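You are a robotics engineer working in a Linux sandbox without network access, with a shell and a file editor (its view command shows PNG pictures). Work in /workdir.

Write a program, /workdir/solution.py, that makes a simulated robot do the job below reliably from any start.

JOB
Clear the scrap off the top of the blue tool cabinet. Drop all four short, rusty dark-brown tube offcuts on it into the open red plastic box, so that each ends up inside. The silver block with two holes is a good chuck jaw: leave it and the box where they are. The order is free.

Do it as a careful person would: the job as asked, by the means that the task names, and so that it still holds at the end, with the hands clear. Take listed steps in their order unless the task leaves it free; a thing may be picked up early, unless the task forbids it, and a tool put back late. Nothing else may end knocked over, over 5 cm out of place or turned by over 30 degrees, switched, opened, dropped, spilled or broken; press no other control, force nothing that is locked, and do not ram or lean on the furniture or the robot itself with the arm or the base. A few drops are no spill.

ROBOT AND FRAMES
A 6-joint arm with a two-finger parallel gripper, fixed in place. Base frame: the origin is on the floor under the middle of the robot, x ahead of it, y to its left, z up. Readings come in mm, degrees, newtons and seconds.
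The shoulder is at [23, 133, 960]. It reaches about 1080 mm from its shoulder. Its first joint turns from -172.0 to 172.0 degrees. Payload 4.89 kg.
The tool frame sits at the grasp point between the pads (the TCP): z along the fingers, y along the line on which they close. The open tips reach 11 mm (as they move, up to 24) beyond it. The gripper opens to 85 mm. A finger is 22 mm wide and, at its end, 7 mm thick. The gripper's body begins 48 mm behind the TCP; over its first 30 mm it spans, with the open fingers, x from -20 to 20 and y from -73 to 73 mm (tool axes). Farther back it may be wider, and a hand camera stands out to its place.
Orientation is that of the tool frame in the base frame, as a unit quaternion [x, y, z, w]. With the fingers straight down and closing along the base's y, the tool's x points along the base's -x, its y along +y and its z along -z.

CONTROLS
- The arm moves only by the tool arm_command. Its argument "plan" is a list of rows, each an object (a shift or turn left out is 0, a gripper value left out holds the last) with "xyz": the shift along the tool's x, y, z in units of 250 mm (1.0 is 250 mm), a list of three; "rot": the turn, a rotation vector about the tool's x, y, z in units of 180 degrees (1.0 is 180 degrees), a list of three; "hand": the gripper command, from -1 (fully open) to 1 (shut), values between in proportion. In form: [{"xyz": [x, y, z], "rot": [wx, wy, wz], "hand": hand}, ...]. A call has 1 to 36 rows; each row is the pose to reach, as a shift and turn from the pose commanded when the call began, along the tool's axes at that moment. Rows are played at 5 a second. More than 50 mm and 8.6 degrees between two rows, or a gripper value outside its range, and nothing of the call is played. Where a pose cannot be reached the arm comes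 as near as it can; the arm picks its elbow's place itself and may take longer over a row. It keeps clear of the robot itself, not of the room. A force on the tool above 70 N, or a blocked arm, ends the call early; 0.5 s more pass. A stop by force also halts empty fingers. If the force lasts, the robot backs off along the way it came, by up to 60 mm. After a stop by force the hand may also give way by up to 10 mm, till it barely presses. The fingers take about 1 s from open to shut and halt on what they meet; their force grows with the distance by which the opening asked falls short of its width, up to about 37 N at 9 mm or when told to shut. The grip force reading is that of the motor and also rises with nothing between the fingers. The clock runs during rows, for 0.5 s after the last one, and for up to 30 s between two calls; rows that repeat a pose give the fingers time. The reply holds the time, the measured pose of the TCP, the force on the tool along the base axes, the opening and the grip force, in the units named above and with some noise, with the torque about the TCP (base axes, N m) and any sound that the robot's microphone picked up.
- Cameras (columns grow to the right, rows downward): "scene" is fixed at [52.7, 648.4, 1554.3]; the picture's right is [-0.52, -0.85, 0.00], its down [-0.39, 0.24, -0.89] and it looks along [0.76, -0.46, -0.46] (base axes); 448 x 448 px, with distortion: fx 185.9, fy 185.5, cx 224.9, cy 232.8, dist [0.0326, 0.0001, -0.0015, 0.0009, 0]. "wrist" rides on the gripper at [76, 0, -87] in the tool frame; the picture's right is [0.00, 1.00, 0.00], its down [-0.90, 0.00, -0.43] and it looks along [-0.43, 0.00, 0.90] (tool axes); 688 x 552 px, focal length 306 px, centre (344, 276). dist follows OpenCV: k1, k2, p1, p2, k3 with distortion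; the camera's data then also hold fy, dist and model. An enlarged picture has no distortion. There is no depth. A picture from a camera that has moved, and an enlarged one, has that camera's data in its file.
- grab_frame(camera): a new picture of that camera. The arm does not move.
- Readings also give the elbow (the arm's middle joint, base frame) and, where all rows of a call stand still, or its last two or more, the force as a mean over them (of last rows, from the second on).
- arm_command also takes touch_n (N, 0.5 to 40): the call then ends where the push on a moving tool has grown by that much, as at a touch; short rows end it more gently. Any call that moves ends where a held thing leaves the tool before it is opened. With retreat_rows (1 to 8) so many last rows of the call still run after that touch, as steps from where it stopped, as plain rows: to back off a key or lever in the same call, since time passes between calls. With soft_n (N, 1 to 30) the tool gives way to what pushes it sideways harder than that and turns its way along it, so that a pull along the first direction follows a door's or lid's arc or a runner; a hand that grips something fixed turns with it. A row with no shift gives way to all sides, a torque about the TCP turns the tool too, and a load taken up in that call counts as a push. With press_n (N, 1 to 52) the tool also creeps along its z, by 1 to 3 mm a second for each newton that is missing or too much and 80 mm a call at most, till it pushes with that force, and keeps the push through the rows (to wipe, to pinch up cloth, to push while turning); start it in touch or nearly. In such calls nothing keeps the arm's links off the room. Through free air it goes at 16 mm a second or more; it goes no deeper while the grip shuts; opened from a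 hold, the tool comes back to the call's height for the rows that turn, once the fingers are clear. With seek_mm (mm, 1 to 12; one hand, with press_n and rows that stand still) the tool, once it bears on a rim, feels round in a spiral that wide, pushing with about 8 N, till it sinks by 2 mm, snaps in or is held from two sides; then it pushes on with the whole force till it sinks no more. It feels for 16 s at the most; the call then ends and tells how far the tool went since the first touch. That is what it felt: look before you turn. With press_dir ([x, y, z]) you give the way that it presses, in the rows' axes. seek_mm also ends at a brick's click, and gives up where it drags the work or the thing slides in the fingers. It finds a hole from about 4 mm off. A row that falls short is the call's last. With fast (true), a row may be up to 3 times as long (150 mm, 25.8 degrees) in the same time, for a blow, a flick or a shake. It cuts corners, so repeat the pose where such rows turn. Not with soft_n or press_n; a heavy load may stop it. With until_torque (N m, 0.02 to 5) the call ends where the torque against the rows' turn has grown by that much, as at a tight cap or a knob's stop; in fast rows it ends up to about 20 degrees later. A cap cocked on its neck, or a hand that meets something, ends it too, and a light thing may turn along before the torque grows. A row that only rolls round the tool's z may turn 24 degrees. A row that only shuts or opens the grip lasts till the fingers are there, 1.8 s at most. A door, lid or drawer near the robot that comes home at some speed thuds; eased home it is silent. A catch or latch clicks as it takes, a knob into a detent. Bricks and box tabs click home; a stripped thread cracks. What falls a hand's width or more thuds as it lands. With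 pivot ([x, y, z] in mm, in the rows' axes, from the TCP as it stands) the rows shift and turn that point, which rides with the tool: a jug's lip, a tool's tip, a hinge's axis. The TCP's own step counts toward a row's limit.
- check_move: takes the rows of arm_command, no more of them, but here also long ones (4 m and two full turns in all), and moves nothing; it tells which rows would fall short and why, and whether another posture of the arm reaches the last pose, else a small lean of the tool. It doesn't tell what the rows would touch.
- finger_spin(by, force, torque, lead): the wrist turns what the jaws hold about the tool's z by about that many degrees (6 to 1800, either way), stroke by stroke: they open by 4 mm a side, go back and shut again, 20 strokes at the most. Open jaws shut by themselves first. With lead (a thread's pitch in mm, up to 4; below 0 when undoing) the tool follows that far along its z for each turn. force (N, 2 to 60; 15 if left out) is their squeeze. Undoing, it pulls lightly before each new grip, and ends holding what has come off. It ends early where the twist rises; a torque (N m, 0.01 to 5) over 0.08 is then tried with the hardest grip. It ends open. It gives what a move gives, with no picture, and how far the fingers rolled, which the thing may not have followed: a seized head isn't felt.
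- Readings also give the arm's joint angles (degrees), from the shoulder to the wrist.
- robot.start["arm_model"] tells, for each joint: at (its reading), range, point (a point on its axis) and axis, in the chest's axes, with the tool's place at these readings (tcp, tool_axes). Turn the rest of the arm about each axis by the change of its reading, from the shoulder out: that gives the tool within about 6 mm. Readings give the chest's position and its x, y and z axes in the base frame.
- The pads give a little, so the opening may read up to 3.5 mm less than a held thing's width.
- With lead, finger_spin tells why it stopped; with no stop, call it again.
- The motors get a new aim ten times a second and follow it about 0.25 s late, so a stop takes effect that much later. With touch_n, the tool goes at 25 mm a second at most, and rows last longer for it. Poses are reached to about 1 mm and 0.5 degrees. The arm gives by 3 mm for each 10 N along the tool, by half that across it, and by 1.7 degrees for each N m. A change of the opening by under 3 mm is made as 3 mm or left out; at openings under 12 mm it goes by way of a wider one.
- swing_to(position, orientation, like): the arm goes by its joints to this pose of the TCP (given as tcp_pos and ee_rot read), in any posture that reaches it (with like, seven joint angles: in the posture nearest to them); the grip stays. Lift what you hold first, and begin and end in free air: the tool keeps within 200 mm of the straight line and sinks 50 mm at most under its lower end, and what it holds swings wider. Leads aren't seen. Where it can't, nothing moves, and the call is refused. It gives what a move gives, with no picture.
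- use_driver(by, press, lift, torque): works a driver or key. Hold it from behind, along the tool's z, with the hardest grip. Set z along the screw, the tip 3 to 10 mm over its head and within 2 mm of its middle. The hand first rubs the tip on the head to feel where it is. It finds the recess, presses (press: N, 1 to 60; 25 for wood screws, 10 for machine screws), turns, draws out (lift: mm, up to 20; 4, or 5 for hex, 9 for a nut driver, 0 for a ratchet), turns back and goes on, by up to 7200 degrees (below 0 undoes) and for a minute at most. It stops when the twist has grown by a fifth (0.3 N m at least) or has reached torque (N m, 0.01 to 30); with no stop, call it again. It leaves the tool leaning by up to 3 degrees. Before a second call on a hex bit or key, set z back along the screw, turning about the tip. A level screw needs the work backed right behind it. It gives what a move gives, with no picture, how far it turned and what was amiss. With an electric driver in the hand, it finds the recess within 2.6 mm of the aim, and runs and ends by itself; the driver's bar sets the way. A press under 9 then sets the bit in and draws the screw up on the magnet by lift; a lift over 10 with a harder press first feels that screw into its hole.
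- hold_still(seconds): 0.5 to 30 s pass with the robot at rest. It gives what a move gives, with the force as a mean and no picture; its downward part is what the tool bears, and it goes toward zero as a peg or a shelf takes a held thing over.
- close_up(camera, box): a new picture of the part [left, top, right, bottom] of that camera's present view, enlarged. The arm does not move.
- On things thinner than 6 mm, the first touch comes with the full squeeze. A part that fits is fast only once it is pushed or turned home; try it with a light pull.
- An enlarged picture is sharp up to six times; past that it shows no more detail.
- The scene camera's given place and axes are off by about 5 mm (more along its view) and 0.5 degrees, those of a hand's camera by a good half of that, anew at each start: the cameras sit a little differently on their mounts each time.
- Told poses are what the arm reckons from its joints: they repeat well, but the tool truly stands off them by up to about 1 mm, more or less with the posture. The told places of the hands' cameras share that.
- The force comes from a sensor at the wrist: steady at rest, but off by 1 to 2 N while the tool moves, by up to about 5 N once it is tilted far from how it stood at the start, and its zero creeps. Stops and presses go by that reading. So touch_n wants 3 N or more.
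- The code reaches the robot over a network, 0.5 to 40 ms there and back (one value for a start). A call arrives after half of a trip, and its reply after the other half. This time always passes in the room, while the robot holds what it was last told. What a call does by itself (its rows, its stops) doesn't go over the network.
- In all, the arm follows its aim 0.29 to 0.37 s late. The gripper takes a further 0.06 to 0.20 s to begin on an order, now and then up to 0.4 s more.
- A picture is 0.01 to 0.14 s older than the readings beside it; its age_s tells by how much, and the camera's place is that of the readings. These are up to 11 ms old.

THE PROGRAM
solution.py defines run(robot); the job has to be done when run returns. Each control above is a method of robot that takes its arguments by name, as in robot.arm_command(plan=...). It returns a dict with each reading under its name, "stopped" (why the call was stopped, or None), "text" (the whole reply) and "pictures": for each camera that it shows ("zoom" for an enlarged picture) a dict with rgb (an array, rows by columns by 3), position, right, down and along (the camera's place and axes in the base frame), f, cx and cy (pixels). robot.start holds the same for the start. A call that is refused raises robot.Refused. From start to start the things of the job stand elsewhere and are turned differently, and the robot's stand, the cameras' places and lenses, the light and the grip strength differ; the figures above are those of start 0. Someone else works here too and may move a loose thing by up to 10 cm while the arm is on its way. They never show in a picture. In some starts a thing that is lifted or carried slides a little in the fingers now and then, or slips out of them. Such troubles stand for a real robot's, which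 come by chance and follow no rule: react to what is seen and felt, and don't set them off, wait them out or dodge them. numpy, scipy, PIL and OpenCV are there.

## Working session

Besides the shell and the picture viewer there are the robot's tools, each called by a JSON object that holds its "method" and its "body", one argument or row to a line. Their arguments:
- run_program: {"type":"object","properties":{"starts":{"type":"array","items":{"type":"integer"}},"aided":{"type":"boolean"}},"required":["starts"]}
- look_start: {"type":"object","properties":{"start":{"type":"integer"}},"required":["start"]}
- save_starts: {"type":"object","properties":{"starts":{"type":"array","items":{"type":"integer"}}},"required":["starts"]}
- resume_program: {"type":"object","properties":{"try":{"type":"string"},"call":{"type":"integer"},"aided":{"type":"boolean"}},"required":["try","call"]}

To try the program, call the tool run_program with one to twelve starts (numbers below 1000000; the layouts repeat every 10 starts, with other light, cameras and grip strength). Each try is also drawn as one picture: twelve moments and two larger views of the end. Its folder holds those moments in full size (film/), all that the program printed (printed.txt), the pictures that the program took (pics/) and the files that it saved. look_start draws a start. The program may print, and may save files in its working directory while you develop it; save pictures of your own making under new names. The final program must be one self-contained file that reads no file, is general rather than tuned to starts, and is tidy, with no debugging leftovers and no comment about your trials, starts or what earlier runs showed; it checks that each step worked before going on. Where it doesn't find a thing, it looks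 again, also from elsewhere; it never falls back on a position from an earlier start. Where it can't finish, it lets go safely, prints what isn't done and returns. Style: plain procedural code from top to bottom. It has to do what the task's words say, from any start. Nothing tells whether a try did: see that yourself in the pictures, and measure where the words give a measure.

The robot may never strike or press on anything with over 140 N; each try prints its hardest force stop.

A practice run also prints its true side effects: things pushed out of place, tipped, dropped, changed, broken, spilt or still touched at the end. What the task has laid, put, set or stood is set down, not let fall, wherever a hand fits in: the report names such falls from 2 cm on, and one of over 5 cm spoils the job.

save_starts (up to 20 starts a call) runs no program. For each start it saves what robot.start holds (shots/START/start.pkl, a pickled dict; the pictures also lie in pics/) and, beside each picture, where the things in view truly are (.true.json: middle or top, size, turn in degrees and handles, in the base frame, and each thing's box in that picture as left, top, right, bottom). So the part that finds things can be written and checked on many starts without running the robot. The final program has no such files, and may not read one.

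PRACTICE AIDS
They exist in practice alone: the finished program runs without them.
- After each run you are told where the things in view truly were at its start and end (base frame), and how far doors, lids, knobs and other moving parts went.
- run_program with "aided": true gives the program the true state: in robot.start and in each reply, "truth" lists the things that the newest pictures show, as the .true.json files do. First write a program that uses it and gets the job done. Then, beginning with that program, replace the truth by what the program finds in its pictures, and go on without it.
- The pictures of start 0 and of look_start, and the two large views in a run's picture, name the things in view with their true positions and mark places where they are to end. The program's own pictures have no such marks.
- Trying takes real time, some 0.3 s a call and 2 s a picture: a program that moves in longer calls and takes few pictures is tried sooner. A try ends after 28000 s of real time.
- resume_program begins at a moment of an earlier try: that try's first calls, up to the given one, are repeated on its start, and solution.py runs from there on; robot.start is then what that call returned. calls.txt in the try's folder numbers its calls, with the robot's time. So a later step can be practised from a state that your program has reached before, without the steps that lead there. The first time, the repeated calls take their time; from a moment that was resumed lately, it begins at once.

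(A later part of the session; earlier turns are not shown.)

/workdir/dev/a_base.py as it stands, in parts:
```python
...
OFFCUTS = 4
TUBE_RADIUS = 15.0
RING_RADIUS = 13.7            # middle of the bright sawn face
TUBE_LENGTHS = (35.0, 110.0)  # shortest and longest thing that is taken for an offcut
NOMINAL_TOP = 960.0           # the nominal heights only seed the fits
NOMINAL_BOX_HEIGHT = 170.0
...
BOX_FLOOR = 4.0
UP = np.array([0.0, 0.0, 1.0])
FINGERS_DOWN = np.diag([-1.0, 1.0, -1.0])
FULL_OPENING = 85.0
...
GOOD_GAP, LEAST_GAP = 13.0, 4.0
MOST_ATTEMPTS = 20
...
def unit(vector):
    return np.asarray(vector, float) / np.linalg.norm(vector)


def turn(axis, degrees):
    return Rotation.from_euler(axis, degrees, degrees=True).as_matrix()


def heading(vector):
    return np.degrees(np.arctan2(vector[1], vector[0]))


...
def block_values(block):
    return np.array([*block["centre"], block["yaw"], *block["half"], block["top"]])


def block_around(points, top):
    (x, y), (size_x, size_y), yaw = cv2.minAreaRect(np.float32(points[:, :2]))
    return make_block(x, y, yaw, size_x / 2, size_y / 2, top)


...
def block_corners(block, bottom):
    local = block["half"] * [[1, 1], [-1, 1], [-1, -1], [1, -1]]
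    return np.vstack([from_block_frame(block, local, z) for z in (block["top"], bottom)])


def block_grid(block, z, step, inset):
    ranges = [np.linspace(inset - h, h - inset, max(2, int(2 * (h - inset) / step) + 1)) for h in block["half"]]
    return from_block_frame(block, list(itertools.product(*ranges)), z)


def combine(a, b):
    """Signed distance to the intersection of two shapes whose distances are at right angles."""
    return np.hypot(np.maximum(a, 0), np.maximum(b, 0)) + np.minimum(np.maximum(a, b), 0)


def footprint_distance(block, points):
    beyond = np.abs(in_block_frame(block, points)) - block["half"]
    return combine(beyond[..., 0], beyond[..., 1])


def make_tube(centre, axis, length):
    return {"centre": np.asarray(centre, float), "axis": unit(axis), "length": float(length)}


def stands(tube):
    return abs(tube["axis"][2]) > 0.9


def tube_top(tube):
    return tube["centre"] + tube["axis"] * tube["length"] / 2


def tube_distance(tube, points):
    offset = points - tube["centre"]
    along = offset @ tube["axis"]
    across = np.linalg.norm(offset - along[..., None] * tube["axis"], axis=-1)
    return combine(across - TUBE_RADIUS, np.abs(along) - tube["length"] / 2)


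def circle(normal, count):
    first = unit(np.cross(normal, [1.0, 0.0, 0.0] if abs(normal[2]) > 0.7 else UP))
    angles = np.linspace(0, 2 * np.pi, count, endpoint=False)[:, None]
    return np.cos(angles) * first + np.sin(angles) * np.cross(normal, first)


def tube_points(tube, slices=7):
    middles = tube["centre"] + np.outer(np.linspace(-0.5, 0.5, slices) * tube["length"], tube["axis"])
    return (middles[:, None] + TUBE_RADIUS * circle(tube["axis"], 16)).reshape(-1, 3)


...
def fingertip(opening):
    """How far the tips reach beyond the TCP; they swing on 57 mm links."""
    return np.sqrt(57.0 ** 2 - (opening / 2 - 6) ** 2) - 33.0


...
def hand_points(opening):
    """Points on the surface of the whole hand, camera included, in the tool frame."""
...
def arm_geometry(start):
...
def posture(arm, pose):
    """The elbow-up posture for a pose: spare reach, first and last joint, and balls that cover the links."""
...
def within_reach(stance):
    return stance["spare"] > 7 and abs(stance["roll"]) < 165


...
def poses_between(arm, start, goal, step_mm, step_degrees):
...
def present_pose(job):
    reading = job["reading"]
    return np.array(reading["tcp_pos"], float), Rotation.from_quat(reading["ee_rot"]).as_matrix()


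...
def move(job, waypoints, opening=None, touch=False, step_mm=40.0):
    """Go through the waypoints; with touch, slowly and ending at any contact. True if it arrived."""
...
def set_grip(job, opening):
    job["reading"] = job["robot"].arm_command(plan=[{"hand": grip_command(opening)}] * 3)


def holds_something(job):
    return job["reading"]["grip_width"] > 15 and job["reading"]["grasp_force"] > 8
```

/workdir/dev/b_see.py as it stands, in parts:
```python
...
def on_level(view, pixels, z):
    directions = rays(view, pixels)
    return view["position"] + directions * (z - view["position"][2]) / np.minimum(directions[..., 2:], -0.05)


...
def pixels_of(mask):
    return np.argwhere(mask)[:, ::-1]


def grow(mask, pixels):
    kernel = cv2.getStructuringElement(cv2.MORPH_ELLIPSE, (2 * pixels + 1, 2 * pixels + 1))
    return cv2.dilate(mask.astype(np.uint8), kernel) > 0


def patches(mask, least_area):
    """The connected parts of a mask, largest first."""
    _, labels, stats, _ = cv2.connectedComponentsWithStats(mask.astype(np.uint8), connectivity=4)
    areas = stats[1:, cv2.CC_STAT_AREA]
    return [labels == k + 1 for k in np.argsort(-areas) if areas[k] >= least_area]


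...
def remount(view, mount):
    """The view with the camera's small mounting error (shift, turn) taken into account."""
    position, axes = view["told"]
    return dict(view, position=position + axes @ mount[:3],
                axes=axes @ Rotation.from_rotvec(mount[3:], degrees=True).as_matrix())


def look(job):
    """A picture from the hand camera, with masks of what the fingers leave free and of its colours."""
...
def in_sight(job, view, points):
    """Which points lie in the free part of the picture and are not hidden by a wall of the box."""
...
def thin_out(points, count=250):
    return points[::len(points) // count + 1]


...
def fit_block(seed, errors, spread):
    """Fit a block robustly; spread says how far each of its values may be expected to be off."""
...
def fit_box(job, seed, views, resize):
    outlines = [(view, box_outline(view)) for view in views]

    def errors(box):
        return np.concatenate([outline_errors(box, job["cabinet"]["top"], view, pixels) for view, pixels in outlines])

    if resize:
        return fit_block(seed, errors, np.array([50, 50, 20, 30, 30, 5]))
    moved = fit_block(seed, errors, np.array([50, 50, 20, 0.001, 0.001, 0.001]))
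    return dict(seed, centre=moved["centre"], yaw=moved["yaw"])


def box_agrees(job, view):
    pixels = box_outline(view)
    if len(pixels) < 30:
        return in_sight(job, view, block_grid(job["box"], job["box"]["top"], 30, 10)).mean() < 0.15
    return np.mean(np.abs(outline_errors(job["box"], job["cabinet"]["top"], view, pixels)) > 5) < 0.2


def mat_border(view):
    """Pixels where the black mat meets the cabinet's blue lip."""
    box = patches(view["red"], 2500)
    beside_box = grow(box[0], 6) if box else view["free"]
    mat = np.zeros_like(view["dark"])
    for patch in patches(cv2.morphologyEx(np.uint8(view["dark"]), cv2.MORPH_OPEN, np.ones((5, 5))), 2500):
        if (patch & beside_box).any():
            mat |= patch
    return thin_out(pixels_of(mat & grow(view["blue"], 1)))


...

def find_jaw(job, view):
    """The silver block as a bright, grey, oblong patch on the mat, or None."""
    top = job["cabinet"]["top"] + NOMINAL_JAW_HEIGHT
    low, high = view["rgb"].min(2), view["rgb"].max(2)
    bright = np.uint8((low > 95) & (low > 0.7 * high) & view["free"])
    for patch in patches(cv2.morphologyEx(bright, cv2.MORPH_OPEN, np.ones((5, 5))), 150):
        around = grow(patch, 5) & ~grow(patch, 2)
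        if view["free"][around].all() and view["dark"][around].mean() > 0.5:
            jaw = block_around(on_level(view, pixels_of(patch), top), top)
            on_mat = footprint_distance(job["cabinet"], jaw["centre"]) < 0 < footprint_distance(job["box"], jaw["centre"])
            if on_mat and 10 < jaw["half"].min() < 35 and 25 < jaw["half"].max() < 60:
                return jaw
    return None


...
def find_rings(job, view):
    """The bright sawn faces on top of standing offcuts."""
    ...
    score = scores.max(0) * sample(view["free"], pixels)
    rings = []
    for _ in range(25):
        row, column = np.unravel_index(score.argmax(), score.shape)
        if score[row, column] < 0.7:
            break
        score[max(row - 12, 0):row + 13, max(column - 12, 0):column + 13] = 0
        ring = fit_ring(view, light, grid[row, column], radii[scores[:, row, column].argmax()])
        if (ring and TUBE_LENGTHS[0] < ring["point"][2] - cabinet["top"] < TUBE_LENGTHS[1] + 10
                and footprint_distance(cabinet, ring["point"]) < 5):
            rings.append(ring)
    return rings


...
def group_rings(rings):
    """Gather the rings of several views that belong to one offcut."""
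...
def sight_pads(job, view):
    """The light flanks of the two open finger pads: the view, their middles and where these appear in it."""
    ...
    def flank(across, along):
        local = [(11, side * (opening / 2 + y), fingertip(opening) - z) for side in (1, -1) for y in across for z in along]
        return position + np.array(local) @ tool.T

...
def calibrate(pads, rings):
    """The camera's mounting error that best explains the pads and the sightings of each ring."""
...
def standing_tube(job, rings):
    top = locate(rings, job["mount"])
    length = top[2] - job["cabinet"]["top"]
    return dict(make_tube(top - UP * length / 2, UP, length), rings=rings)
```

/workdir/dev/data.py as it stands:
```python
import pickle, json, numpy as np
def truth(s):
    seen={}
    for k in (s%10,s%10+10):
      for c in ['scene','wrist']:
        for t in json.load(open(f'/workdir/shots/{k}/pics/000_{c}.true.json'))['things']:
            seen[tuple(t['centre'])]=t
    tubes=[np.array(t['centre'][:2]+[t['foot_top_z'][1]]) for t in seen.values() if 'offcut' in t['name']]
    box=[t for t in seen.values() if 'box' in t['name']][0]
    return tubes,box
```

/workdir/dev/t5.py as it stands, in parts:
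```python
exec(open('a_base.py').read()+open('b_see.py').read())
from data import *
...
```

View /workdir/pics/t5.png

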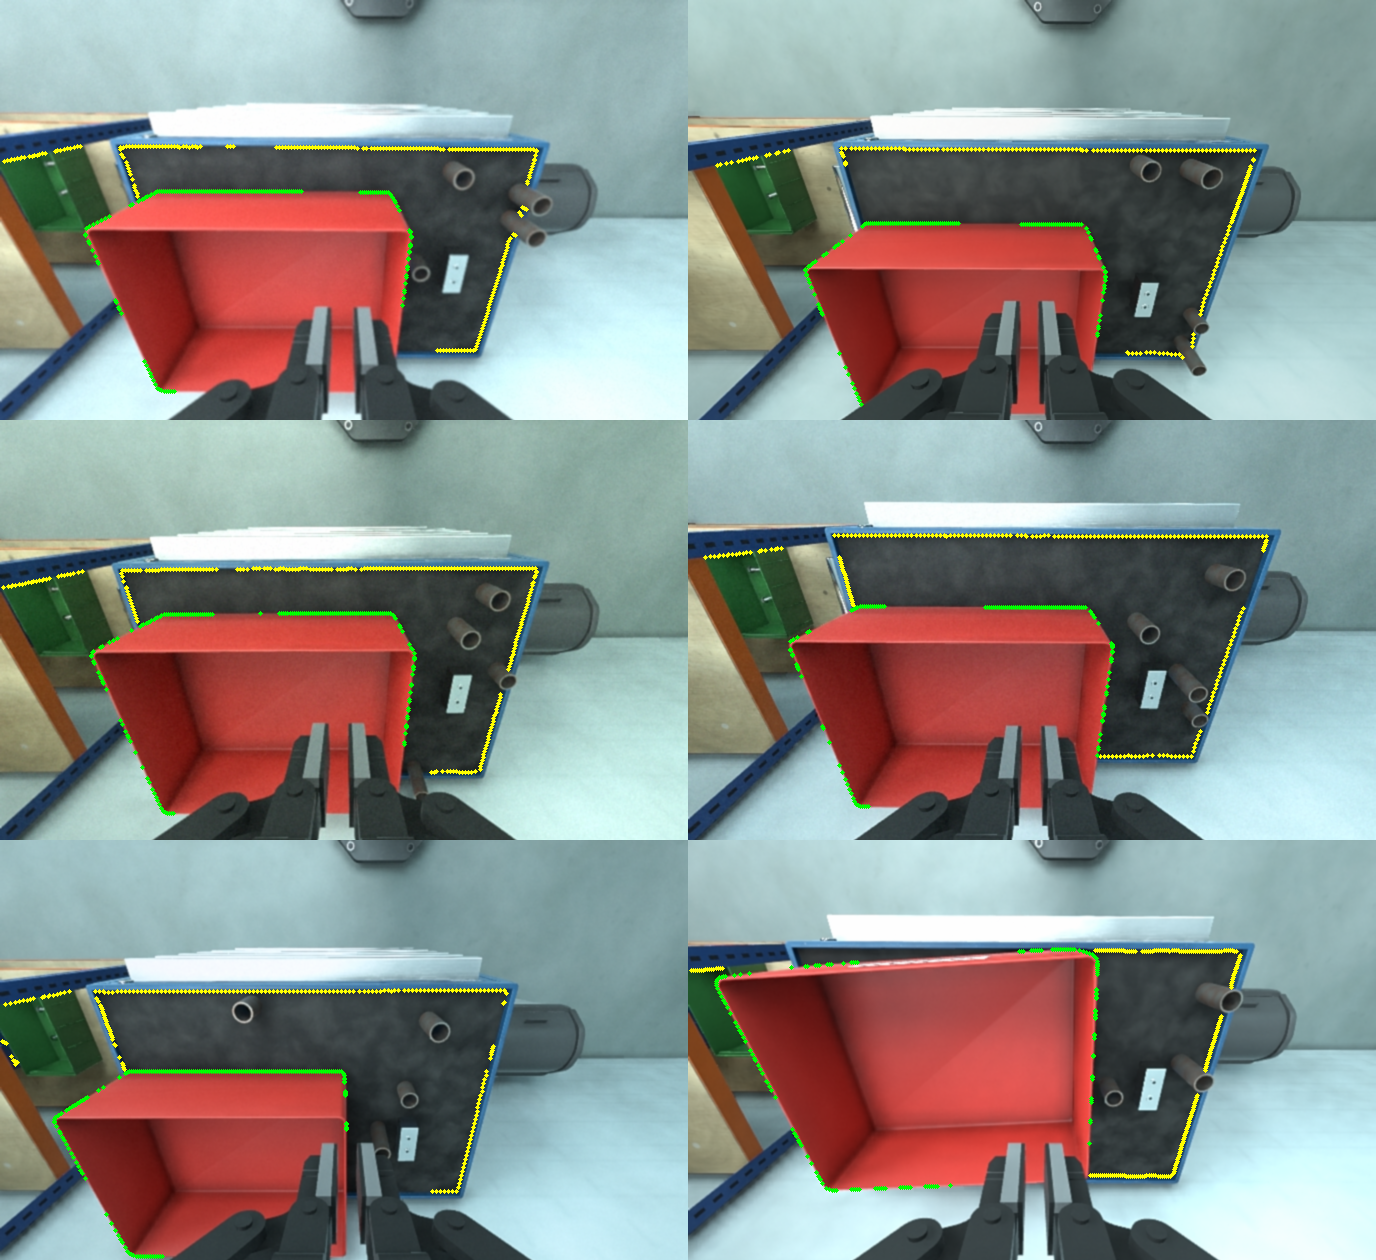

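```bash
cd /workdir/dev; python3 - <<'EOF'
s=open('b_see.py').read()
a=s.index('def mat_border'); b=s.index('def find_jaw')
s=s[:a]+'''def guess_box(view):
    """The box's footprint from one view: the places that look red at rim height and at mat height."""
    found = patches(view["red"], 2500)
    if not found:
        return None
    red, top = pixels_of(found[0]), NOMINAL_TOP + NOMINAL_BOX_HEIGHT
    hulls = [cv2.convexHull(np.float32(on_level(view, red, z)[:, :2])) for z in (top, NOMINAL_TOP)]
    area, common = cv2.intersectConvexConvex(*hulls)
    return block_around(common.reshape(-1, 2), top) if area > 200 ** 2 else None


def mat_border(view):
    """Pixels where the black mat meets the cabinet's blue lip."""
    grey = view["dark"] & (np.ptp(view["rgb"], axis=2) < 0.3 * view["rgb"].max(2) + 4)
    found = patches(cv2.morphologyEx(np.uint8(grey), cv2.MORPH_OPEN, np.ones((5, 5))), 6000)
    if not found:
        return np.zeros((0, 2))
    return thin_out(pixels_of(grow(found[0], 2) & view["dark"] & grow(view["blue"], 1)))


def fit_cabinet(box, views):
    """The mat's rectangle and height; a side that the box hides is taken to be at the box."""
    borders = [(view, mat_border(view)) for view in views]
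    points = np.vstack([on_level(view, pixels, NOMINAL_TOP) for view, pixels in borders])
    if len(points) < 80:
        return None

    def errors(cabinet):
        return np.concatenate([footprint_distance(cabinet, on_level(view, pixels, cabinet["top"]))
                               * view["f"] / (view["position"][2] - cabinet["top"]) for view, pixels in borders])

    seed = block_around(np.vstack([points, block_corners(box, NOMINAL_TOP)]), NOMINAL_TOP)
    return fit_block(seed, errors, np.array([50, 50, 20, 30, 30, 3 if len(views) > 1 else 0.001]))


'''+s[b:]
s=s.replace('''        if (ring and TUBE_LENGTHS[0] < ring["point"][2] - cabinet["top"] < TUBE_LENGTHS[1] + 10
                and footprint_distance(cabinet, ring["point"]) < 5):''','''        if (ring and TUBE_LENGTHS[0] < ring["point"][2] - cabinet["top"] < TUBE_LENGTHS[1] + 10
                and footprint_distance(cabinet, ring["point"]) < 5
                and in_sight(job, view, ring["point"] + RING_RADIUS * circle(UP, 8)).mean() > 0.4):''')
s=s.replace("(opening / 2 + y), fingertip(opening) - z)","(opening / 2 + 0.3 + y), fingertip(opening) - z)")
s=s.replace("np.array([50, 50, 20, 30, 30, 5]))\n    moved","np.array([50, 50, 20, 30, 30, 3]))\n    moved")
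open('b_see.py','w').write(s)
s=open('a_base.py').read()
s=s.replace("RING_RADIUS = 13.7 ","RING_RADIUS = 13.75")
open('a_base.py','w').write(s)
EOF
cat > c_plan.py <<'EOF'
# ---------------------------------------------------------------- keeping clear

def wall_distance(cabinet, points):
    """Distance from the wall, which rises just behind the cabinet's far edge."""
    sides = turn("z", cabinet["yaw"])[:2, :2]
    k = np.abs(sides[0]).argmax()
    return cabinet["half"][k] + 8 - (points[:, :2] - cabinet["centre"]) @ (sides[:, k] * np.sign(sides[0, k]))


def room_distance(job, points, tubes):
    """Distance of each point from the wall, the walls of the box, the jaw and the given offcuts."""
    box, jaw = job["box"], job["jaw"]
    distances = [wall_distance(job["cabinet"], points),
                 combine(np.abs(footprint_distance(box, points) + 3) - 3, points[:, 2] - box["top"] - 3)]
    if jaw is not None:
        distances.append(combine(footprint_distance(jaw, points), points[:, 2] - jaw["top"]))
    return np.min(distances + [tube_distance(tube, points) for tube in tubes], 0)


def clearance(job, poses, shape, tubes, enough=LEAST_GAP):
    """The least gap that the arm and the shape (points in the tool frame) keep in these poses."""
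    stances = [posture(job["arm"], pose) for pose in poses]
    if not all(within_reach(stance) for stance in stances):
        return -np.inf
    gap = np.inf
    for (position, axes), stance in zip(poses, stances):
        gap = min(gap, room_distance(job, position + shape @ axes.T, tubes).min(),
                  (room_distance(job, stance["balls"], tubes) - stance["radii"]).min() - 5)
        if gap < enough:
            break
    return gap


def poses_along(job, waypoints, step_mm=20.0):
    poses = [waypoints[0]]
    for waypoint in waypoints[1:]:
        poses += poses_between(job["arm"], poses[-1], waypoint, step_mm, 10.0)
    return poses


def all_tubes(job):
    return job["on_top"] + job["in_box"]


def route(job, start, goal, shape):
    """Waypoints through free air: straight if that is clear, else turning nearer to the robot."""
    options = [[goal]]
    for back in (60, 130, 220):
        middle = (start[0] + goal[0]) / 2
        middle[:2] -= back * unit(middle[:2] - job["arm"]["base"][:2])
        middle[2] = max(start[0][2], goal[0][2], job["box"]["top"] + 110)
        halfway = poses_along(job, [start, goal])
        options += [[(middle, halfway[len(halfway) // 2][1]), goal], [(middle, start[1]), (middle, goal[1]), goal]]
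    best, best_gap = None, 0.0
    for waypoints in options:
        gap = clearance(job, poses_along(job, [start] + waypoints, 30.0)[1:], shape, all_tubes(job), best_gap)
        if gap > best_gap:
            best, best_gap = waypoints, gap
        if gap > GOOD_GAP:
            break
    return best


def travel(job, goal, opening):
    shape = hand_points(opening)
    waypoints = route(job, present_pose(job), goal, shape)
    return waypoints is not None and move(job, waypoints, opening)


# ---------------------------------------------------------------- surveying

def camera_pose(job, eye, yaw, pitch):
    axes = turn("y", -pitch) @ turn("z", yaw) @ FINGERS_DOWN
    return eye - axes @ job["camera"]["offset"], axes


def survey_spots(job):
    """Places where an offcut could be, and how much each matters."""
    top = job["cabinet"]["top"]
    mat = block_grid(job["cabinet"], top + 25, 25, 15)
    mat = mat[footprint_distance(job["box"], mat) > 14]
    floor = block_grid(job["box"], top + 25, 40, 20)
    return np.vstack([mat, floor]), np.concatenate([np.ones(len(mat)), np.full(len(floor), float(job["lifted"] > 0))])


def well_seen(job, view, spots):
    """How well a view shows each spot, from 0 to 1: steeply from above is best."""
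    sight = view["position"] - spots
    steep = sight[:, 2] / np.linalg.norm(sight, axis=1)
    return in_sight(job, view, spots) * in_sight(job, view, spots + 50 * UP) * np.clip((steep - 0.65) / 0.25, 0, 1)


def next_view(job, views, yaws):
    """Go to the viewpoint that shows most of what the views so far show least, and look."""
    camera, top = job["camera"], job["cabinet"]["top"]
    spots, worth = survey_spots(job)
    for view in views:
        worth = worth * (1 - 0.8 * well_seen(job, view, spots))
    options = []
    for eye, yaw, pitch in itertools.product(block_grid(job["cabinet"], top + 430, 70, 10), yaws, (0, 12, 24, 36)):
        pose = camera_pose(job, eye, yaw, pitch)
        if within_reach(posture(job["arm"], pose)) and all(np.linalg.norm(eye - view["position"]) > 80 for view in views):
            view = dict(camera, position=eye, axes=pose[1] @ camera["axes"])
            effort = np.linalg.norm(pose[0] - present_pose(job)[0]) / 3000 + pitch / 300
            options.append((worth @ well_seen(job, view, spots) * (1 - effort), pose))
    for _, pose in sorted(options, key=lambda option: -option[0])[:40]:
        if clearance(job, [pose], hand_points(FULL_OPENING), [], 40) >= 40 and travel(job, pose, FULL_OPENING):
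            return [look(job)]
    return []


def first_survey(job):
    """Find the cabinet and the box, and calibrate the hand camera. Returns the views, or None."""
    position, axes = present_pose(job)
    picture = job["reading"]["pictures"]["wrist"]
    job["camera"] = {"offset": axes.T @ (picture["position"] - position)}
    for y, pitch in ((-130, 9), (100, 9), (-300, 9), (-130, 22), (-130, 0)):
        move(job, [camera_pose(job, np.array([460.0, y, NOMINAL_TOP + 520]), 0, pitch)], FULL_OPENING)
        views = [look(job)]
        job["box"] = guess_box(views[0])
        job["cabinet"] = job["box"] and fit_cabinet(job["box"], views)
        if job["cabinet"]:
            break
    else:
        return None
    job["camera"].update(axes=present_pose(job)[1].T @ views[0]["axes"], f=views[0]["f"], centre=views[0]["centre"],
                         free=~grow(~views[0]["free"], 12))
    pads = sight_pads(job, views[0])
    for yaw in (80, -80):
        views += next_view(job, views, [yaw])
    job["mount"] = calibrate(pads, [ring for view in views for ring in find_rings(job, view)])
    views = [remount(view, job["mount"]) for view in views]
    job["cabinet"] = fit_cabinet(job["box"], views)
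    job["box"] = fit_box(job, job["box"], views, True)
    return views


def take_stock(job, views):
    """Update the box, the jaw and the offcuts from the views of one survey."""
    if not box_agrees(job, views[-1]):
        job["box"] = fit_box(job, job["box"], views[-1:], False)
    job["box"] = fit_box(job, job["box"], [view for view in views if box_agrees(job, view)] or views[-1:], False)
    for view in views:
        job["jaw"] = find_jaw(job, view) or job["jaw"]
        if "rings" not in view:
            view["rings"] = find_rings(job, view)
    tubes = [standing_tube(job, group) for group in group_rings([ring for view in views for ring in view["rings"]])]
    job["on_top"] = [tube for tube in tubes if footprint_distance(job["box"], tube["centre"]) > 0]
    job["in_box"] = [tube for tube in tubes if footprint_distance(job["box"], tube["centre"]) <= 0]


def survey(job, views):
    """Look from more and more places until all offcuts and the jaw are accounted for."""
    for _ in range(7):
        if len(views) >= 2:
            take_stock(job, views)
            if len(all_tubes(job)) >= OFFCUTS and job["jaw"]:
                return
        views = views + next_view(job, views, (0, 45, -45, 90, -90))
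    take_stock(job, views)


# ---------------------------------------------------------------- picking up

def grip_options(job, tube):
    """Ways to grip an offcut, as (cost, pose, opening)."""
    options = []
    floor = job["cabinet"]["top"]
    ahead = heading(tube["centre"] - job["arm"]["base"])
    for yaw, tilt in itertools.product(range(-150, 151, 15), range(-48, 49, 8)):
        axes = turn("z", ahead + yaw) @ turn("y", -tilt) @ FINGERS_DOWN
        for (depth, shallow), (opening, narrow) in itertools.product(((30, 0), (19, 1.5), (8, 4)), ((58, 0), (46, 1))):
            position = tube_top(tube) - UP * min(depth, tube["length"] - 31)
            options.append((abs(tilt) / 10 + abs(yaw) / 90 + shallow + narrow, (position, axes), opening))
    return options


def plan_pick(job, tube, to_beat):
    """The best grip with its way out: (score, opening, [grip, just above, carrying height]), or None."""
    floor, rim = job["cabinet"]["top"], job["box"]["top"]
    others = [other for other in all_tubes(job) if other is not tube]
    hands, shut = {}, hand_points(2 * TUBE_RADIUS)
    best = None
    for cost, (position, axes), opening in sorted(grip_options(job, tube), key=lambda option: option[0]):
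        needed = max(LEAST_GAP, to_beat + cost)
        if needed >= GOOD_GAP:
            break
        if opening not in hands:
            hands[opening] = hand_points(opening)
        if clearance(job, [(position, axes)], hands[opening], others + [tube], needed) < needed:
            continue
        loaded = np.vstack([shut, (tube_points(tube) - position) @ axes])
        rise = tube_points(tube)[:, 2].max() + 34 - position[2]
        inward = np.append(unit(job["cabinet"]["centre"] - position[:2]), 0)
        homeward = np.append(unit(job["arm"]["base"][:2] - position[:2]), 0)
        backward = axes[:, 2] / axes[2, 2]
        for first, second in ((UP, UP + 0.2 * inward), (UP, UP), (UP, backward), (UP, UP + 0.6 * homeward), (backward, backward)):
            above = position + rise * first
            way = [(p, axes) for p in (position, above, above + (rim + 40 - floor - rise) * second)]
            poses = poses_along(job, way)
            gap = min(GOOD_GAP, clearance(job, poses, hands[opening], others + [tube], needed))
            if gap > needed:
                gap = min(gap, clearance(job, poses, loaded, others, needed))
            if gap > needed:
                needed, to_beat = gap + 0.5, gap - cost + 0.2
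                best = {"score": gap - cost, "gap": gap, "tube": tube, "opening": opening, "way": way}
            if needed >= GOOD_GAP:
                break
    return best


def choose_pick(job):
    """The plan for the offcut that is easiest to get at."""
    best = None
    for tube in job["on_top"]:
        best = plan_pick(job, tube, best["score"] + 0.5 if best else -np.inf) or best
    return best


def recheck(job, plan, close):
    """Look again on the way in and correct the aim. False if things are no longer as planned."""
    view, tube = look(job), plan["tube"]
    jaw = find_jaw(job, view)
    if not box_agrees(job, view) or jaw and job["jaw"] and np.linalg.norm(jaw["centre"] - job["jaw"]["centre"]) > 10:
        return False
    seen = None
    for ring in find_rings(job, view):
        nearest = min(all_tubes(job), key=lambda known: np.linalg.norm(tube_top(known) - ring["point"]))
        if np.linalg.norm((tube_top(nearest) - ring["point"]) * [1, 1, 0.6]) > 12:
            if footprint_distance(job["box"], ring["point"]) > 0:
                return False
        elif nearest is tube:
            seen = standing_tube(job, [ring] if close else tube["rings"] + [ring])
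    if seen is None:
        return not close and not in_sight(job, view, tube_top(tube) + 20 * circle(UP, 8)).all()
    shift = (seen["centre"] - tube["centre"]) * [1, 1, 0]
    plan["way"] = [(position + shift, axes) for position, axes in plan["way"]]
    tube.update(centre=tube["centre"] + shift, rings=seen["rings"])
    return True


def pick(job, plan):
    """Grip the offcut and lift it to carrying height. Returns it in the tool frame, or None."""
    if not travel(job, plan["way"][2], plan["opening"]) or not recheck(job, plan, False):
        return None
    ready = move(job, plan["way"][1:2], touch=True) and recheck(job, plan, True)
    if ready and move(job, [plan["way"][1], plan["way"][0]], touch=True):
        set_grip(job, 0)
        if holds_something(job):
            position, axes = present_pose(job)
            tube = plan["tube"]
            job["on_top"] = [other for other in job["on_top"] if other is not tube]
            job["lifted"] += 1
            if move(job, plan["way"][1:], step_mm=25) and holds_something(job):
                return make_tube(axes.T @ (tube["centre"] - position), axes.T @ tube["axis"], tube["length"])
        set_grip(job, plan["opening"])
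    height = present_pose(job)[0][2]
    move(job, [pose for pose in plan["way"][1:] if pose[0][2] > height] or plan["way"][2:], step_mm=25)
    return None


# ---------------------------------------------------------------- putting into the box

def plan_drop(job, held):
    """Where to let go: waypoints to above a free spot of the box, and the pose on its floor."""
    start = present_pose(job)
    floor, rim = job["cabinet"]["top"] + BOX_FLOOR, job["box"]["top"]
    load = tube_points(held)
    shape = np.vstack([hand_points(48), load])
    options = []
    for spin, lean in itertools.product(range(-180, 180, 30), (0, -15, 15, -30, 30)):
        axes = turn("z", spin) @ start[1] @ turn("y", lean)
        hang = -(load @ axes[2]).min()
        for spot in block_grid(job["box"], floor + hang, 25, 55):
            cost = abs(spin) / 30 + abs(lean) / 2 + np.linalg.norm((spot - start[0])[:2]) / 60
            options.append((cost, spot, axes))
    best, score = None, -np.inf
    for cost, spot, axes in sorted(options, key=lambda option: option[0]):
        needed = max(LEAST_GAP, score + cost + 0.5)
        if needed >= 30:
            break
        low, high = (spot, axes), (spot + UP * (rim + 40 - floor), axes)
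        if not within_reach(posture(job["arm"], high)):
            continue
        gap = min(30, clearance(job, poses_along(job, [low, high], 35), shape, job["in_box"], needed))
        waypoints = gap > needed and route(job, start, high, shape)
        if waypoints:
            best, score = (waypoints, low), gap - cost
    return best


def deliver(job, held):
    """Carry the offcut over the box, lower it till it touches the floor, let go and withdraw."""
    for _ in range(4):
        drop = plan_drop(job, held)
        if drop is None:
            break
        waypoints, (spot, axes) = drop
        if not move(job, waypoints, step_mm=35) and not holds_something(job):
            return
        view = look(job)
        if not box_agrees(job, view):
            job["box"] = fit_box(job, job["box"], [view], False)
            continue
        move(job, [(spot - 10 * UP, axes)], touch=True)
        blocked = holds_something(job) and present_pose(job)[0][2] > spot[2] + 35
        if not blocked:
            set_grip(job, 48)
        move(job, waypoints[-1:], step_mm=30)
        if not blocked:
            return
        job["in_box"].append(make_tube(spot, UP, TUBE_LENGTHS[1]))


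# ---------------------------------------------------------------- the job

def run(robot):
    job = {"robot": robot, "reading": robot.start, "arm": arm_geometry(robot.start), "mount": np.zeros(6),
           "cabinet": None, "box": None, "jaw": None, "on_top": [], "in_box": [], "lifted": 0}
    views = first_survey(job)
    if views is None:
        print("Not done: the cabinet with the red box was not found; no offcut was moved.")
        return
    survey(job, views)
    for _ in range(MOST_ATTEMPTS):
        plan = choose_pick(job)
        if plan is None:
            break
        held = pick(job, plan)
        if held:
            deliver(job, held)
        survey(job, [])
    if job["on_top"] or len(job["in_box"]) < OFFCUTS:
        print(f"Not done: {len(job['in_box'])} of {OFFCUTS} offcuts seen in the box, {len(job['on_top'])} on the cabinet.")
    else:
        print(f"Done: all {OFFCUTS} offcuts are in the box.")
EOF
cat > z_debug.py <<'EOF'


import pickle as _pickle, time as _time, traceback as _tb
np.set_printoptions(precision=1, suppress=True, linewidth=220)
_run = run
_log, _snaps = [], []
class _Proxy:
    def __init__(self, robot):
        self._r = robot; self.start = robot.start; self.Refused = robot.Refused
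    def __getattr__(self, name):
        def call(**kw):
            r = getattr(self._r, name)(**kw)
            _log.append((name, kw, r))
            if name == "arm_command":
                print(f"  #{len(_log)} t={r['time']} rows={len(kw['plan'])} {'touch' if 'touch_n' in kw else ''} tcp={r['tcp_pos']} w={r['grip_width']} g={r['grasp_force']} f={r['force']}", r["stopped"] or "", r.get("sound", ""))
            else:
                print(f"  #{len(_log)} {name}")
            return r
        return call
def _fmt(t): return f"{'S' if stands(t) else 'L'}{t['centre']}L{t['length']:.0f}" + ("" if stands(t) else f"@{heading(t['axis']):.0f}")
def _wrap(name, show):
    f = globals()[name]
    def g(*a, **k):
        t = _time.process_time(); r = f(*a, **k)
        print(name, f"({_time.process_time()-t:.1f}s)", show(r, *a)); return r
    globals()[name] = g
def _stock(r, job, *a):
    _snaps.append((len(_log), {k: _strip(v) for k, v in job.items() if k not in ("robot", "reading")}))
    return f"top {' '.join(map(_fmt, job['on_top']))} | in {' '.join(map(_fmt, job['in_box']))} | box {block_values(job['box'])} jaw {job['jaw'] and job['jaw']['centre']}"
def _strip(v):
    if isinstance(v, list): return [_strip(x) for x in v]
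    if isinstance(v, dict): return {k: _strip(x) for k, x in v.items() if k not in ("rings", "view", "views")}
    return v
_wrap("first_survey", lambda r, job: f"mount {job['mount']} cab {job['cabinet'] and block_values(job['cabinet'])}")
_wrap("take_stock", _stock)
_wrap("choose_pick", lambda p, job: p and f"{_fmt(p['tube'])} score {p['score']:.1f} gap {p['gap']:.1f} open {p['opening']} z {p['way'][0][1][:,2].round(2).tolist()} yaw {heading(p['way'][0][1][:,1])-90:.0f} {p['way'][0][0]} {p['way'][2][0]}")
_wrap("recheck", lambda r, job, p, *a: f"{r} {_fmt(p['tube'])}")
_wrap("plan_drop", lambda r, *a: r and f"{len(r[0])} {r[1][0]} z {r[1][1][:,2].round(2).tolist()}")
def run(robot):
    try:
        _run(_Proxy(robot))
    finally:
        _pickle.dump((robot.start, _log, _snaps), open("log.pkl", "wb"))
EOF
cat > build.sh <<'EOF'
#!/bin/bash
cd /workdir/dev
cat a_base.py b_see.py $(ls b2_*.py 2>/dev/null) c_plan.py > final.py
if [ "$1" = final ]; then cp final.py ../solution.py; else cat final.py z_debug.py > ../solution.py; fi
python3 -m py_compile ../solution.py && rm -rf ../__pycache__
EOF
chmod +x build.sh; ./build.sh
cat > t6.py <<'EOF'
exec(open('final.py').read())
from data import *
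import time
np.set_printoptions(precision=1,suppress=True,linewidth=200)
class Fake:
    def grab_frame(self,camera): return {'pictures':{'wrist':self.pic}}
for s in range(10):
    st=pickle.load(open(f'../shots/{s}/start.pkl','rb'))
    job={'robot':Fake(),'mount':np.zeros(6),'reading':st,'arm':arm_geometry(st),'jaw':None}; job['robot'].pic=st['pictures']['wrist']
    pads=sight_pads(job,look(job))
    o=pickle.load(open(f'../runs/004_start{s}/out.pkl','rb'))
    tubes,box=truth(s); views=[]
    for r,c in o:
        job['reading']=r; job['robot'].pic=c; views.append(look(job))
    if s==0: print(job['arm'],r['joint angles'],{k:v for k,v in posture(job['arm'],present_pose(job)).items() if k in('pan','roll','spare')},r['elbow'],posture(job['arm'],present_pose(job))['balls'][26])
    job['box']=guess_box(views[0]); b1=block_values(job['box'])
    job['cabinet']=fit_cabinet(job['box'],views[:1]); c1=block_values(job['cabinet'])
    job['mount']=calibrate(pads,[g for v in views for g in find_rings(job,v)])
    views=[remount(v,job['mount']) for v in views]
    job['cabinet']=fit_cabinet(job['box'],views)
    job['box']=fit_box(job,job['box'],views,True)
    take_stock(job,views)
    print(s,'cab',c1,block_values(job['cabinet']),'box',b1,block_values(job['box']),'true',box['centre'][:2])
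    while job['on_top']:
        t=time.time(); p=choose_pick(job)
        if not p: print('   NO PLAN',[t['centre'] for t in job['on_top']]); break
        T=tube_top(p['tube'])
        print(f"    {time.time()-t:.1f}s",T,min((T-q for q in tubes),key=np.linalg.norm),f"score {p['score']:.1f} gap {p['gap']:.1f} open {p['opening']}",p['way'][0][1][:,2].round(2).tolist(),round(heading(p['way'][0][1][:,1])-90),'depth',round(T[2]-p['way'][0][0][2]))
        job['on_top']=[t for t in job['on_top'] if t is not p['tube']]
EOF
python3 t6.py
```

```text
{'base': array([ 60. ,  -0.1, 959.8]), 'upper': np.float64(425.02637550128634), 'fore': np.float64(392.01823495117844), 'side': np.float64(133.97720999999999), 'wrist': np.float64(100.2681371465532), 'hand': np.float64(241.957)} [-39.9, 35.0, 0.0, 21.8, 72.6, 77.1, 42.0] {'spare': np.float64(15.103467972411863), 'pan': np.float64(-39.886383534446765), 'roll': np.float64(41.94963916239229)} [251.9, -150.9, 1308.0] [ 246.4 -155.9 1308.6]
0 cab [ 757.2 -152.3   89.7  329.1  216.1  960. ] [ 757.5 -152.1   -0.2  218.7  329.1  962.1] box [ 755.7 -246.1   89.6  201.8  147.7 1130. ] [ 758.9 -246.3   89.9  199.4  150.1 1130.2] true [760.0, -246.0]
    0.4s [ 575.2   48.  1017.2] [-0.8 -0.  -0.8] score 13.0 gap 13.0 open 58 [0.0, 0.0, -1.0] 5 depth 24
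    0.5s [ 656.8  165.2 1049.5] [-0.2  0.2 -0.5] score 13.0 gap 13.0 open 58 [0.0, 0.0, -1.0] 15 depth 30
    0.3s [ 610.6  166.9 1033.3] [-0.4 -0.1 -0.7] score 13.0 gap 13.0 open 58 [0.0, 0.0, -1.0] 17 depth 30
    0.2s [ 742.9    8.3 1009.1] [-0.1 -0.7 -0.9] score 10.6 gap 13.0 open 58 [0.07, -0.27, -0.96] -74 depth 16
1 cab [ 758.9 -105.8   89.9  329.1  217.7  960. ] [ 758.4 -103.2    0.   217.6  328.8  966.9] box [ 798.8 -230.8    0.3  136.1  200.3 1130. ] [ 813.8 -230.1    0.1  149.1  199.8 1133. ] true [814.0, -230.0]
    0.2s [ 563.6   44.7 1019.3] [ 0.6 -0.3  1.3] score 12.7 gap 13.0 open 58 [0.0, 0.0, -1.0] 35 depth 21
    0.1s [ 569.5  127.3 1035.9] [ 0.5 -0.7  1.9] score 13.0 gap 13.0 open 58 [0.0, 0.0, -1.0] 14 depth 30
    0.1s [ 861.6  205.8 1015.8] [-2.4 -2.2  5.8] score 13.0 gap 13.0 open 58 [0.0, 0.0, -1.0] 14 depth 18
    0.2s [ 927.   195.3 1068.3] [-12.   -9.7  18.3] score 9.8 gap 11.4 open 58 [0.27, 0.06, -0.96] 13 depth 30
2 cab [ 665.2 -150.9    0.3  219.9  332.6  960. ] [ 667.  -152.1   90.2  331.1  227.2  964.5] box [ 627.9 -275.7    0.2  148.1  199.1 1130. ] [ 625.  -280.4    0.   149.5  200.1 1131.3] true [625.0, -280.0]
    0.3s [ 750.2  136.6 1011.3] [ 0.2 -0.4  1.3] score 13.0 gap 13.0 open 58 [0.0, 0.0, -1.0] 11 depth 16
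    0.2s [ 597.3   87.5 1019.1] [ 0.3 -0.5  1.1] score 12.2 gap 13.0 open 58 [0.0, 0.0, -1.0] 84 depth 24
    0.1s [ 577.2  158.4 1035.3] [ 0.2 -0.6  1.3] score 13.0 gap 13.0 open 58 [0.0, 0.0, -1.0] 17 depth 30
    0.1s [ 833.7  -46.1 1051.9] [-0.3 -0.1  1.9] score 11.7 gap 12.5 open 58 [0.14, -0.01, -0.99] -3 depth 30
3 cab [ 759.2 -151.8   90.1  329.9  218.2  960. ] [ 757.1 -148.7    0.2  216.4  327.4  969.1] box [ 756.  -238.7    0.4  146.9  199.7 1130. ] [ 757.9 -238.2    0.   147.7  199.6 1133.8] true [760.0, -241.0]
    0.1s [ 633.4   66.1 1037.4] [-0.6  1.1  3.4] score 13.0 gap 13.0 open 58 [0.0, 0.0, -1.0] 7 depth 30
    0.1s [ 578.7  103.7 1021.9] [-0.3  0.7  3.9] score 13.0 gap 13.0 open 58 [0.0, 0.0, -1.0] 11 depth 22
    0.1s [ 717.6  156.7 1014.4] [-1.4  0.7  4.4] score 13.0 gap 13.0 open 58 [0.0, 0.0, -1.0] 13 depth 14
   NO PLAN [array([ 953.7,   28.9, 1012.8])]
4 cab [ 662.5 -153.4    0.2  218.9  329.2  960. ] [ 660.6 -153.3    0.2  222.   333.5  958.4] box [ 633.7 -281.     0.   149.   200.4 1130. ] [ 631.6 -282.4   -0.   149.3  199.4 1131.9] true [632.0, -282.0]
    2.1s [ 509.    17.8 1034.9] [-0.  -0.2  0.9] score 13.0 gap 13.0 open 58 [0.0, 0.0, -1.0] 2 depth 30
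    2.6s [ 810.3  -10.8 1051.5] [-0.7  0.2  1.5] score 12.8 gap 13.0 open 58 [0.0, 0.0, -1.0] 14 depth 30
    0.6s [ 752.9  -42.8 1011. ] [-0.1  0.2  1. ] score 9.6 gap 13.0 open 58 [-0.03, -0.41, -0.91] -94 depth 22
    0.7s [ 553.1  -51.  1019.1] [0.1 0.  1.1] score 6.9 gap 10.3 open 58 [-0.04, -0.4, -0.91] -96 depth 30
5 cab [ 710.8 -102.9   89.8  327.1  216.7  960. ] [ 707.8 -102.1    0.   218.3  328.7  964.3] box [ 743.2 -228.    89.9  197.3  144.4 1130. ] [ 745.6 -230.3   90.   199.6  148.9 1130.9] true [747.0, -230.0]
    0.2s [ 620.4   49.6 1035.9] [-0.6 -0.4  1.9] score 12.5 gap 13.0 open 58 [0.0, 0.0, -1.0] -40 depth 30
    0.1s [ 544.   162.  1020.2] [ 0.  -1.   2.2] score 13.0 gap 13.0 open 58 [0.0, 0.0, -1.0] 19 depth 25
    0.1s [ 795.4  185.2 1012.9] [-1.6 -1.8  2.9] score 13.0 gap 13.0 open 58 [0.0, 0.0, -1.0] 14 depth 18
    0.1s [ 716.   141.6 1052.4] [-1.  -1.4  2.4] score 12.3 gap 13.0 open 58 [0.0, 0.0, -1.0] 72 depth 30
6 cab [ 713.  -148.1   90.   329.7  219.3  960. ] [ 708.9 -150.4    0.   219.3  330.2  963.1] box [ 751.8 -236.3    0.3  146.4  199.4 1130. ] [ 752.2 -239.6    0.3  148.6  198.7 1132.5] true [753.0, -241.0]
    0.4s [ 525.9  -15.5 1035.3] [-0.1  1.5  1.3] score 13.0 gap 13.0 open 58 [0.0, 0.0, -1.0] -2 depth 30
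    0.2s [ 795.5  149.7 1014.4] [-1.5 -0.3  4.4] score 13.0 gap 13.0 open 58 [0.0, 0.0, -1.0] 12 depth 20
    0.1s [ 546.  -103.5 1018.4] [0.  1.5 0.4] score 12.0 gap 13.0 open 58 [0.14, 0.01, -0.99] 3 depth 24
    0.5s [ 689.6   -2.7 1051.5] [-0.4  1.3  1.5] score 8.1 gap 11.3 open 58 [0.1, -0.39, -0.91] -75 depth 30
7 cab [ 758.4 -198.2    0.   214.8  324.6  960. ] [ 757.6 -200.9   89.9  329.2  216.6  965.8] box [ 822.8 -324.4   89.9  197.1  145.3 1130. ] [ 822.6 -325.3   90.   196.6  146.3 1136.3] true [826.0, -330.0]
    0.1s [ 563.7 -282.4 1018.1] [0.7 0.6 0.1] score 13.0 gap 13.0 open 58 [0.0, 0.0, -1.0] -29 depth 21
    0.1s [ 589.3    8.6 1034.4] [0.3 0.6 0.4] score 13.0 gap 13.0 open 58 [0.0, 0.0, -1.0] 1 depth 30
    0.1s [ 714.3  -18.1 1010.6] [0.3 0.9 0.6] score 13.0 gap 13.0 open 58 [0.0, 0.0, -1.0] -2 depth 14
    0.2s [ 800.9  -64.8 1050.9] [-0.1  1.2  0.9] score 11.1 gap 12.5 open 58 [0.06, -0.13, -0.99] -65 depth 30
    0.2s [ 625.8 -533.5 1002.1] [  62.8 -250.5  -15.9] score 11.1 gap 13.0 open 58 [0.27, -0.06, -0.96] -13 depth 5
8 cab [ 709.6 -197.9   89.7  328.6  217.7  960. ] [ 709.1 -200.8   90.   330.5  221.2  958.4] box [ 701.1 -289.2    3.   197.9  150.1 1130. ] [ 703.9 -294.7    2.5  200.9  148.6 1129.6] true [705.0, -293.0]
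    0.1s [ 625.3   -2.1 1033.7] [-0.7 -0.1 -0.3] score 12.7 gap 13.0 open 58 [0.0, 0.0, -1.0] -30 depth 30
    0.1s [ 624.6   74.1 1017.4] [-0.4  0.1 -0.6] score 13.0 gap 13.0 open 58 [0.0, 0.0, -1.0] 7 depth 28
    0.3s [ 779.4  -89.1 1009.6] [-0.6 -1.1 -0.4] score 10.7 gap 13.0 open 58 [0.11, -0.25, -0.96] -67 depth 20
    0.2s [ 889.8  -28.2 1052. ] [-1.2 -1.2  2. ] score 9.8 gap 11.4 open 58 [0.28, -0.01, -0.96] -2 depth 30
9 cab [ 705.7 -143.2   89.7  325.4  219.3  960. ] [ 708.8 -151.3    0.1  219.5  331.9  960.7] box [ 644.7 -255.     3.3  151.7  203.4 1130. ] [ 649.4 -255.8    3.4  150.2  200.5 1129.1] true [650.0, -256.0]
    0.3s [ 548.5  141.4 1037.5] [-0.5  0.4  3.5] score 13.0 gap 13.0 open 58 [0.0, 0.0, -1.0] 16 depth 30
    0.3s [ 662.9  129.4 1052.6] [-1.1  0.4  2.6] score 12.3 gap 13.0 open 58 [0.0, 0.0, -1.0] -48 depth 30
    0.2s [ 705.6    7.  1020.4] [-1.4  1.   2.4] score 11.3 gap 12.9 open 58 [0.04, -0.13, -0.99] -74 depth 29
   NO PLAN [array([ 883.8, -227.5,  986.7])]
```

```bash
cd /workdir/dev; cat final.py > ../solution.py; cat >> ../solution.py <<'EOF'

def run(robot):
    job = {"robot": robot, "reading": robot.start, "arm": arm_geometry(robot.start), "mount": np.zeros(6),
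           "cabinet": None, "box": None, "jaw": None, "on_top": [], "in_box": [], "lifted": 0}
    import pickle
    views = first_survey(job)
    take_stock(job, views)
    pickle.dump((views, {k: job[k] for k in ("cabinet", "box", "jaw", "mount")}, [(t["centre"], t["length"]) for t in job["on_top"]]), open("views.pkl", "wb"))
    back = wall_distance(job["cabinet"], np.zeros((1, 3)))[0] - 8
    axes = turn("y", -60) @ FINGERS_DOWN
    move(job, [(np.array([back - 150, 0, 1270]), axes)], 0)
    move(job, [(np.array([back - 50, 0, 1270]), axes)], 0)
    move(job, [(np.array([back + 20, 0, 1270]), axes)], touch=True)
    r = job["reading"]; p, a = present_pose(job)
    tip = (p + a @ [-11, 0, 24])[0]
    print("back", round(back, 1), "tip", round(tip, 1), "offset", round(tip - back, 1), r["force"], r["stopped"], block_values(job["cabinet"]).round(1), block_values(job["box"]).round(1), [tube_top(t).round(1).tolist() for t in job["on_top"]])
    move(job, [(np.array([back - 100, 0, 1270]), axes)])
EOF
```

```text
(no output)
```

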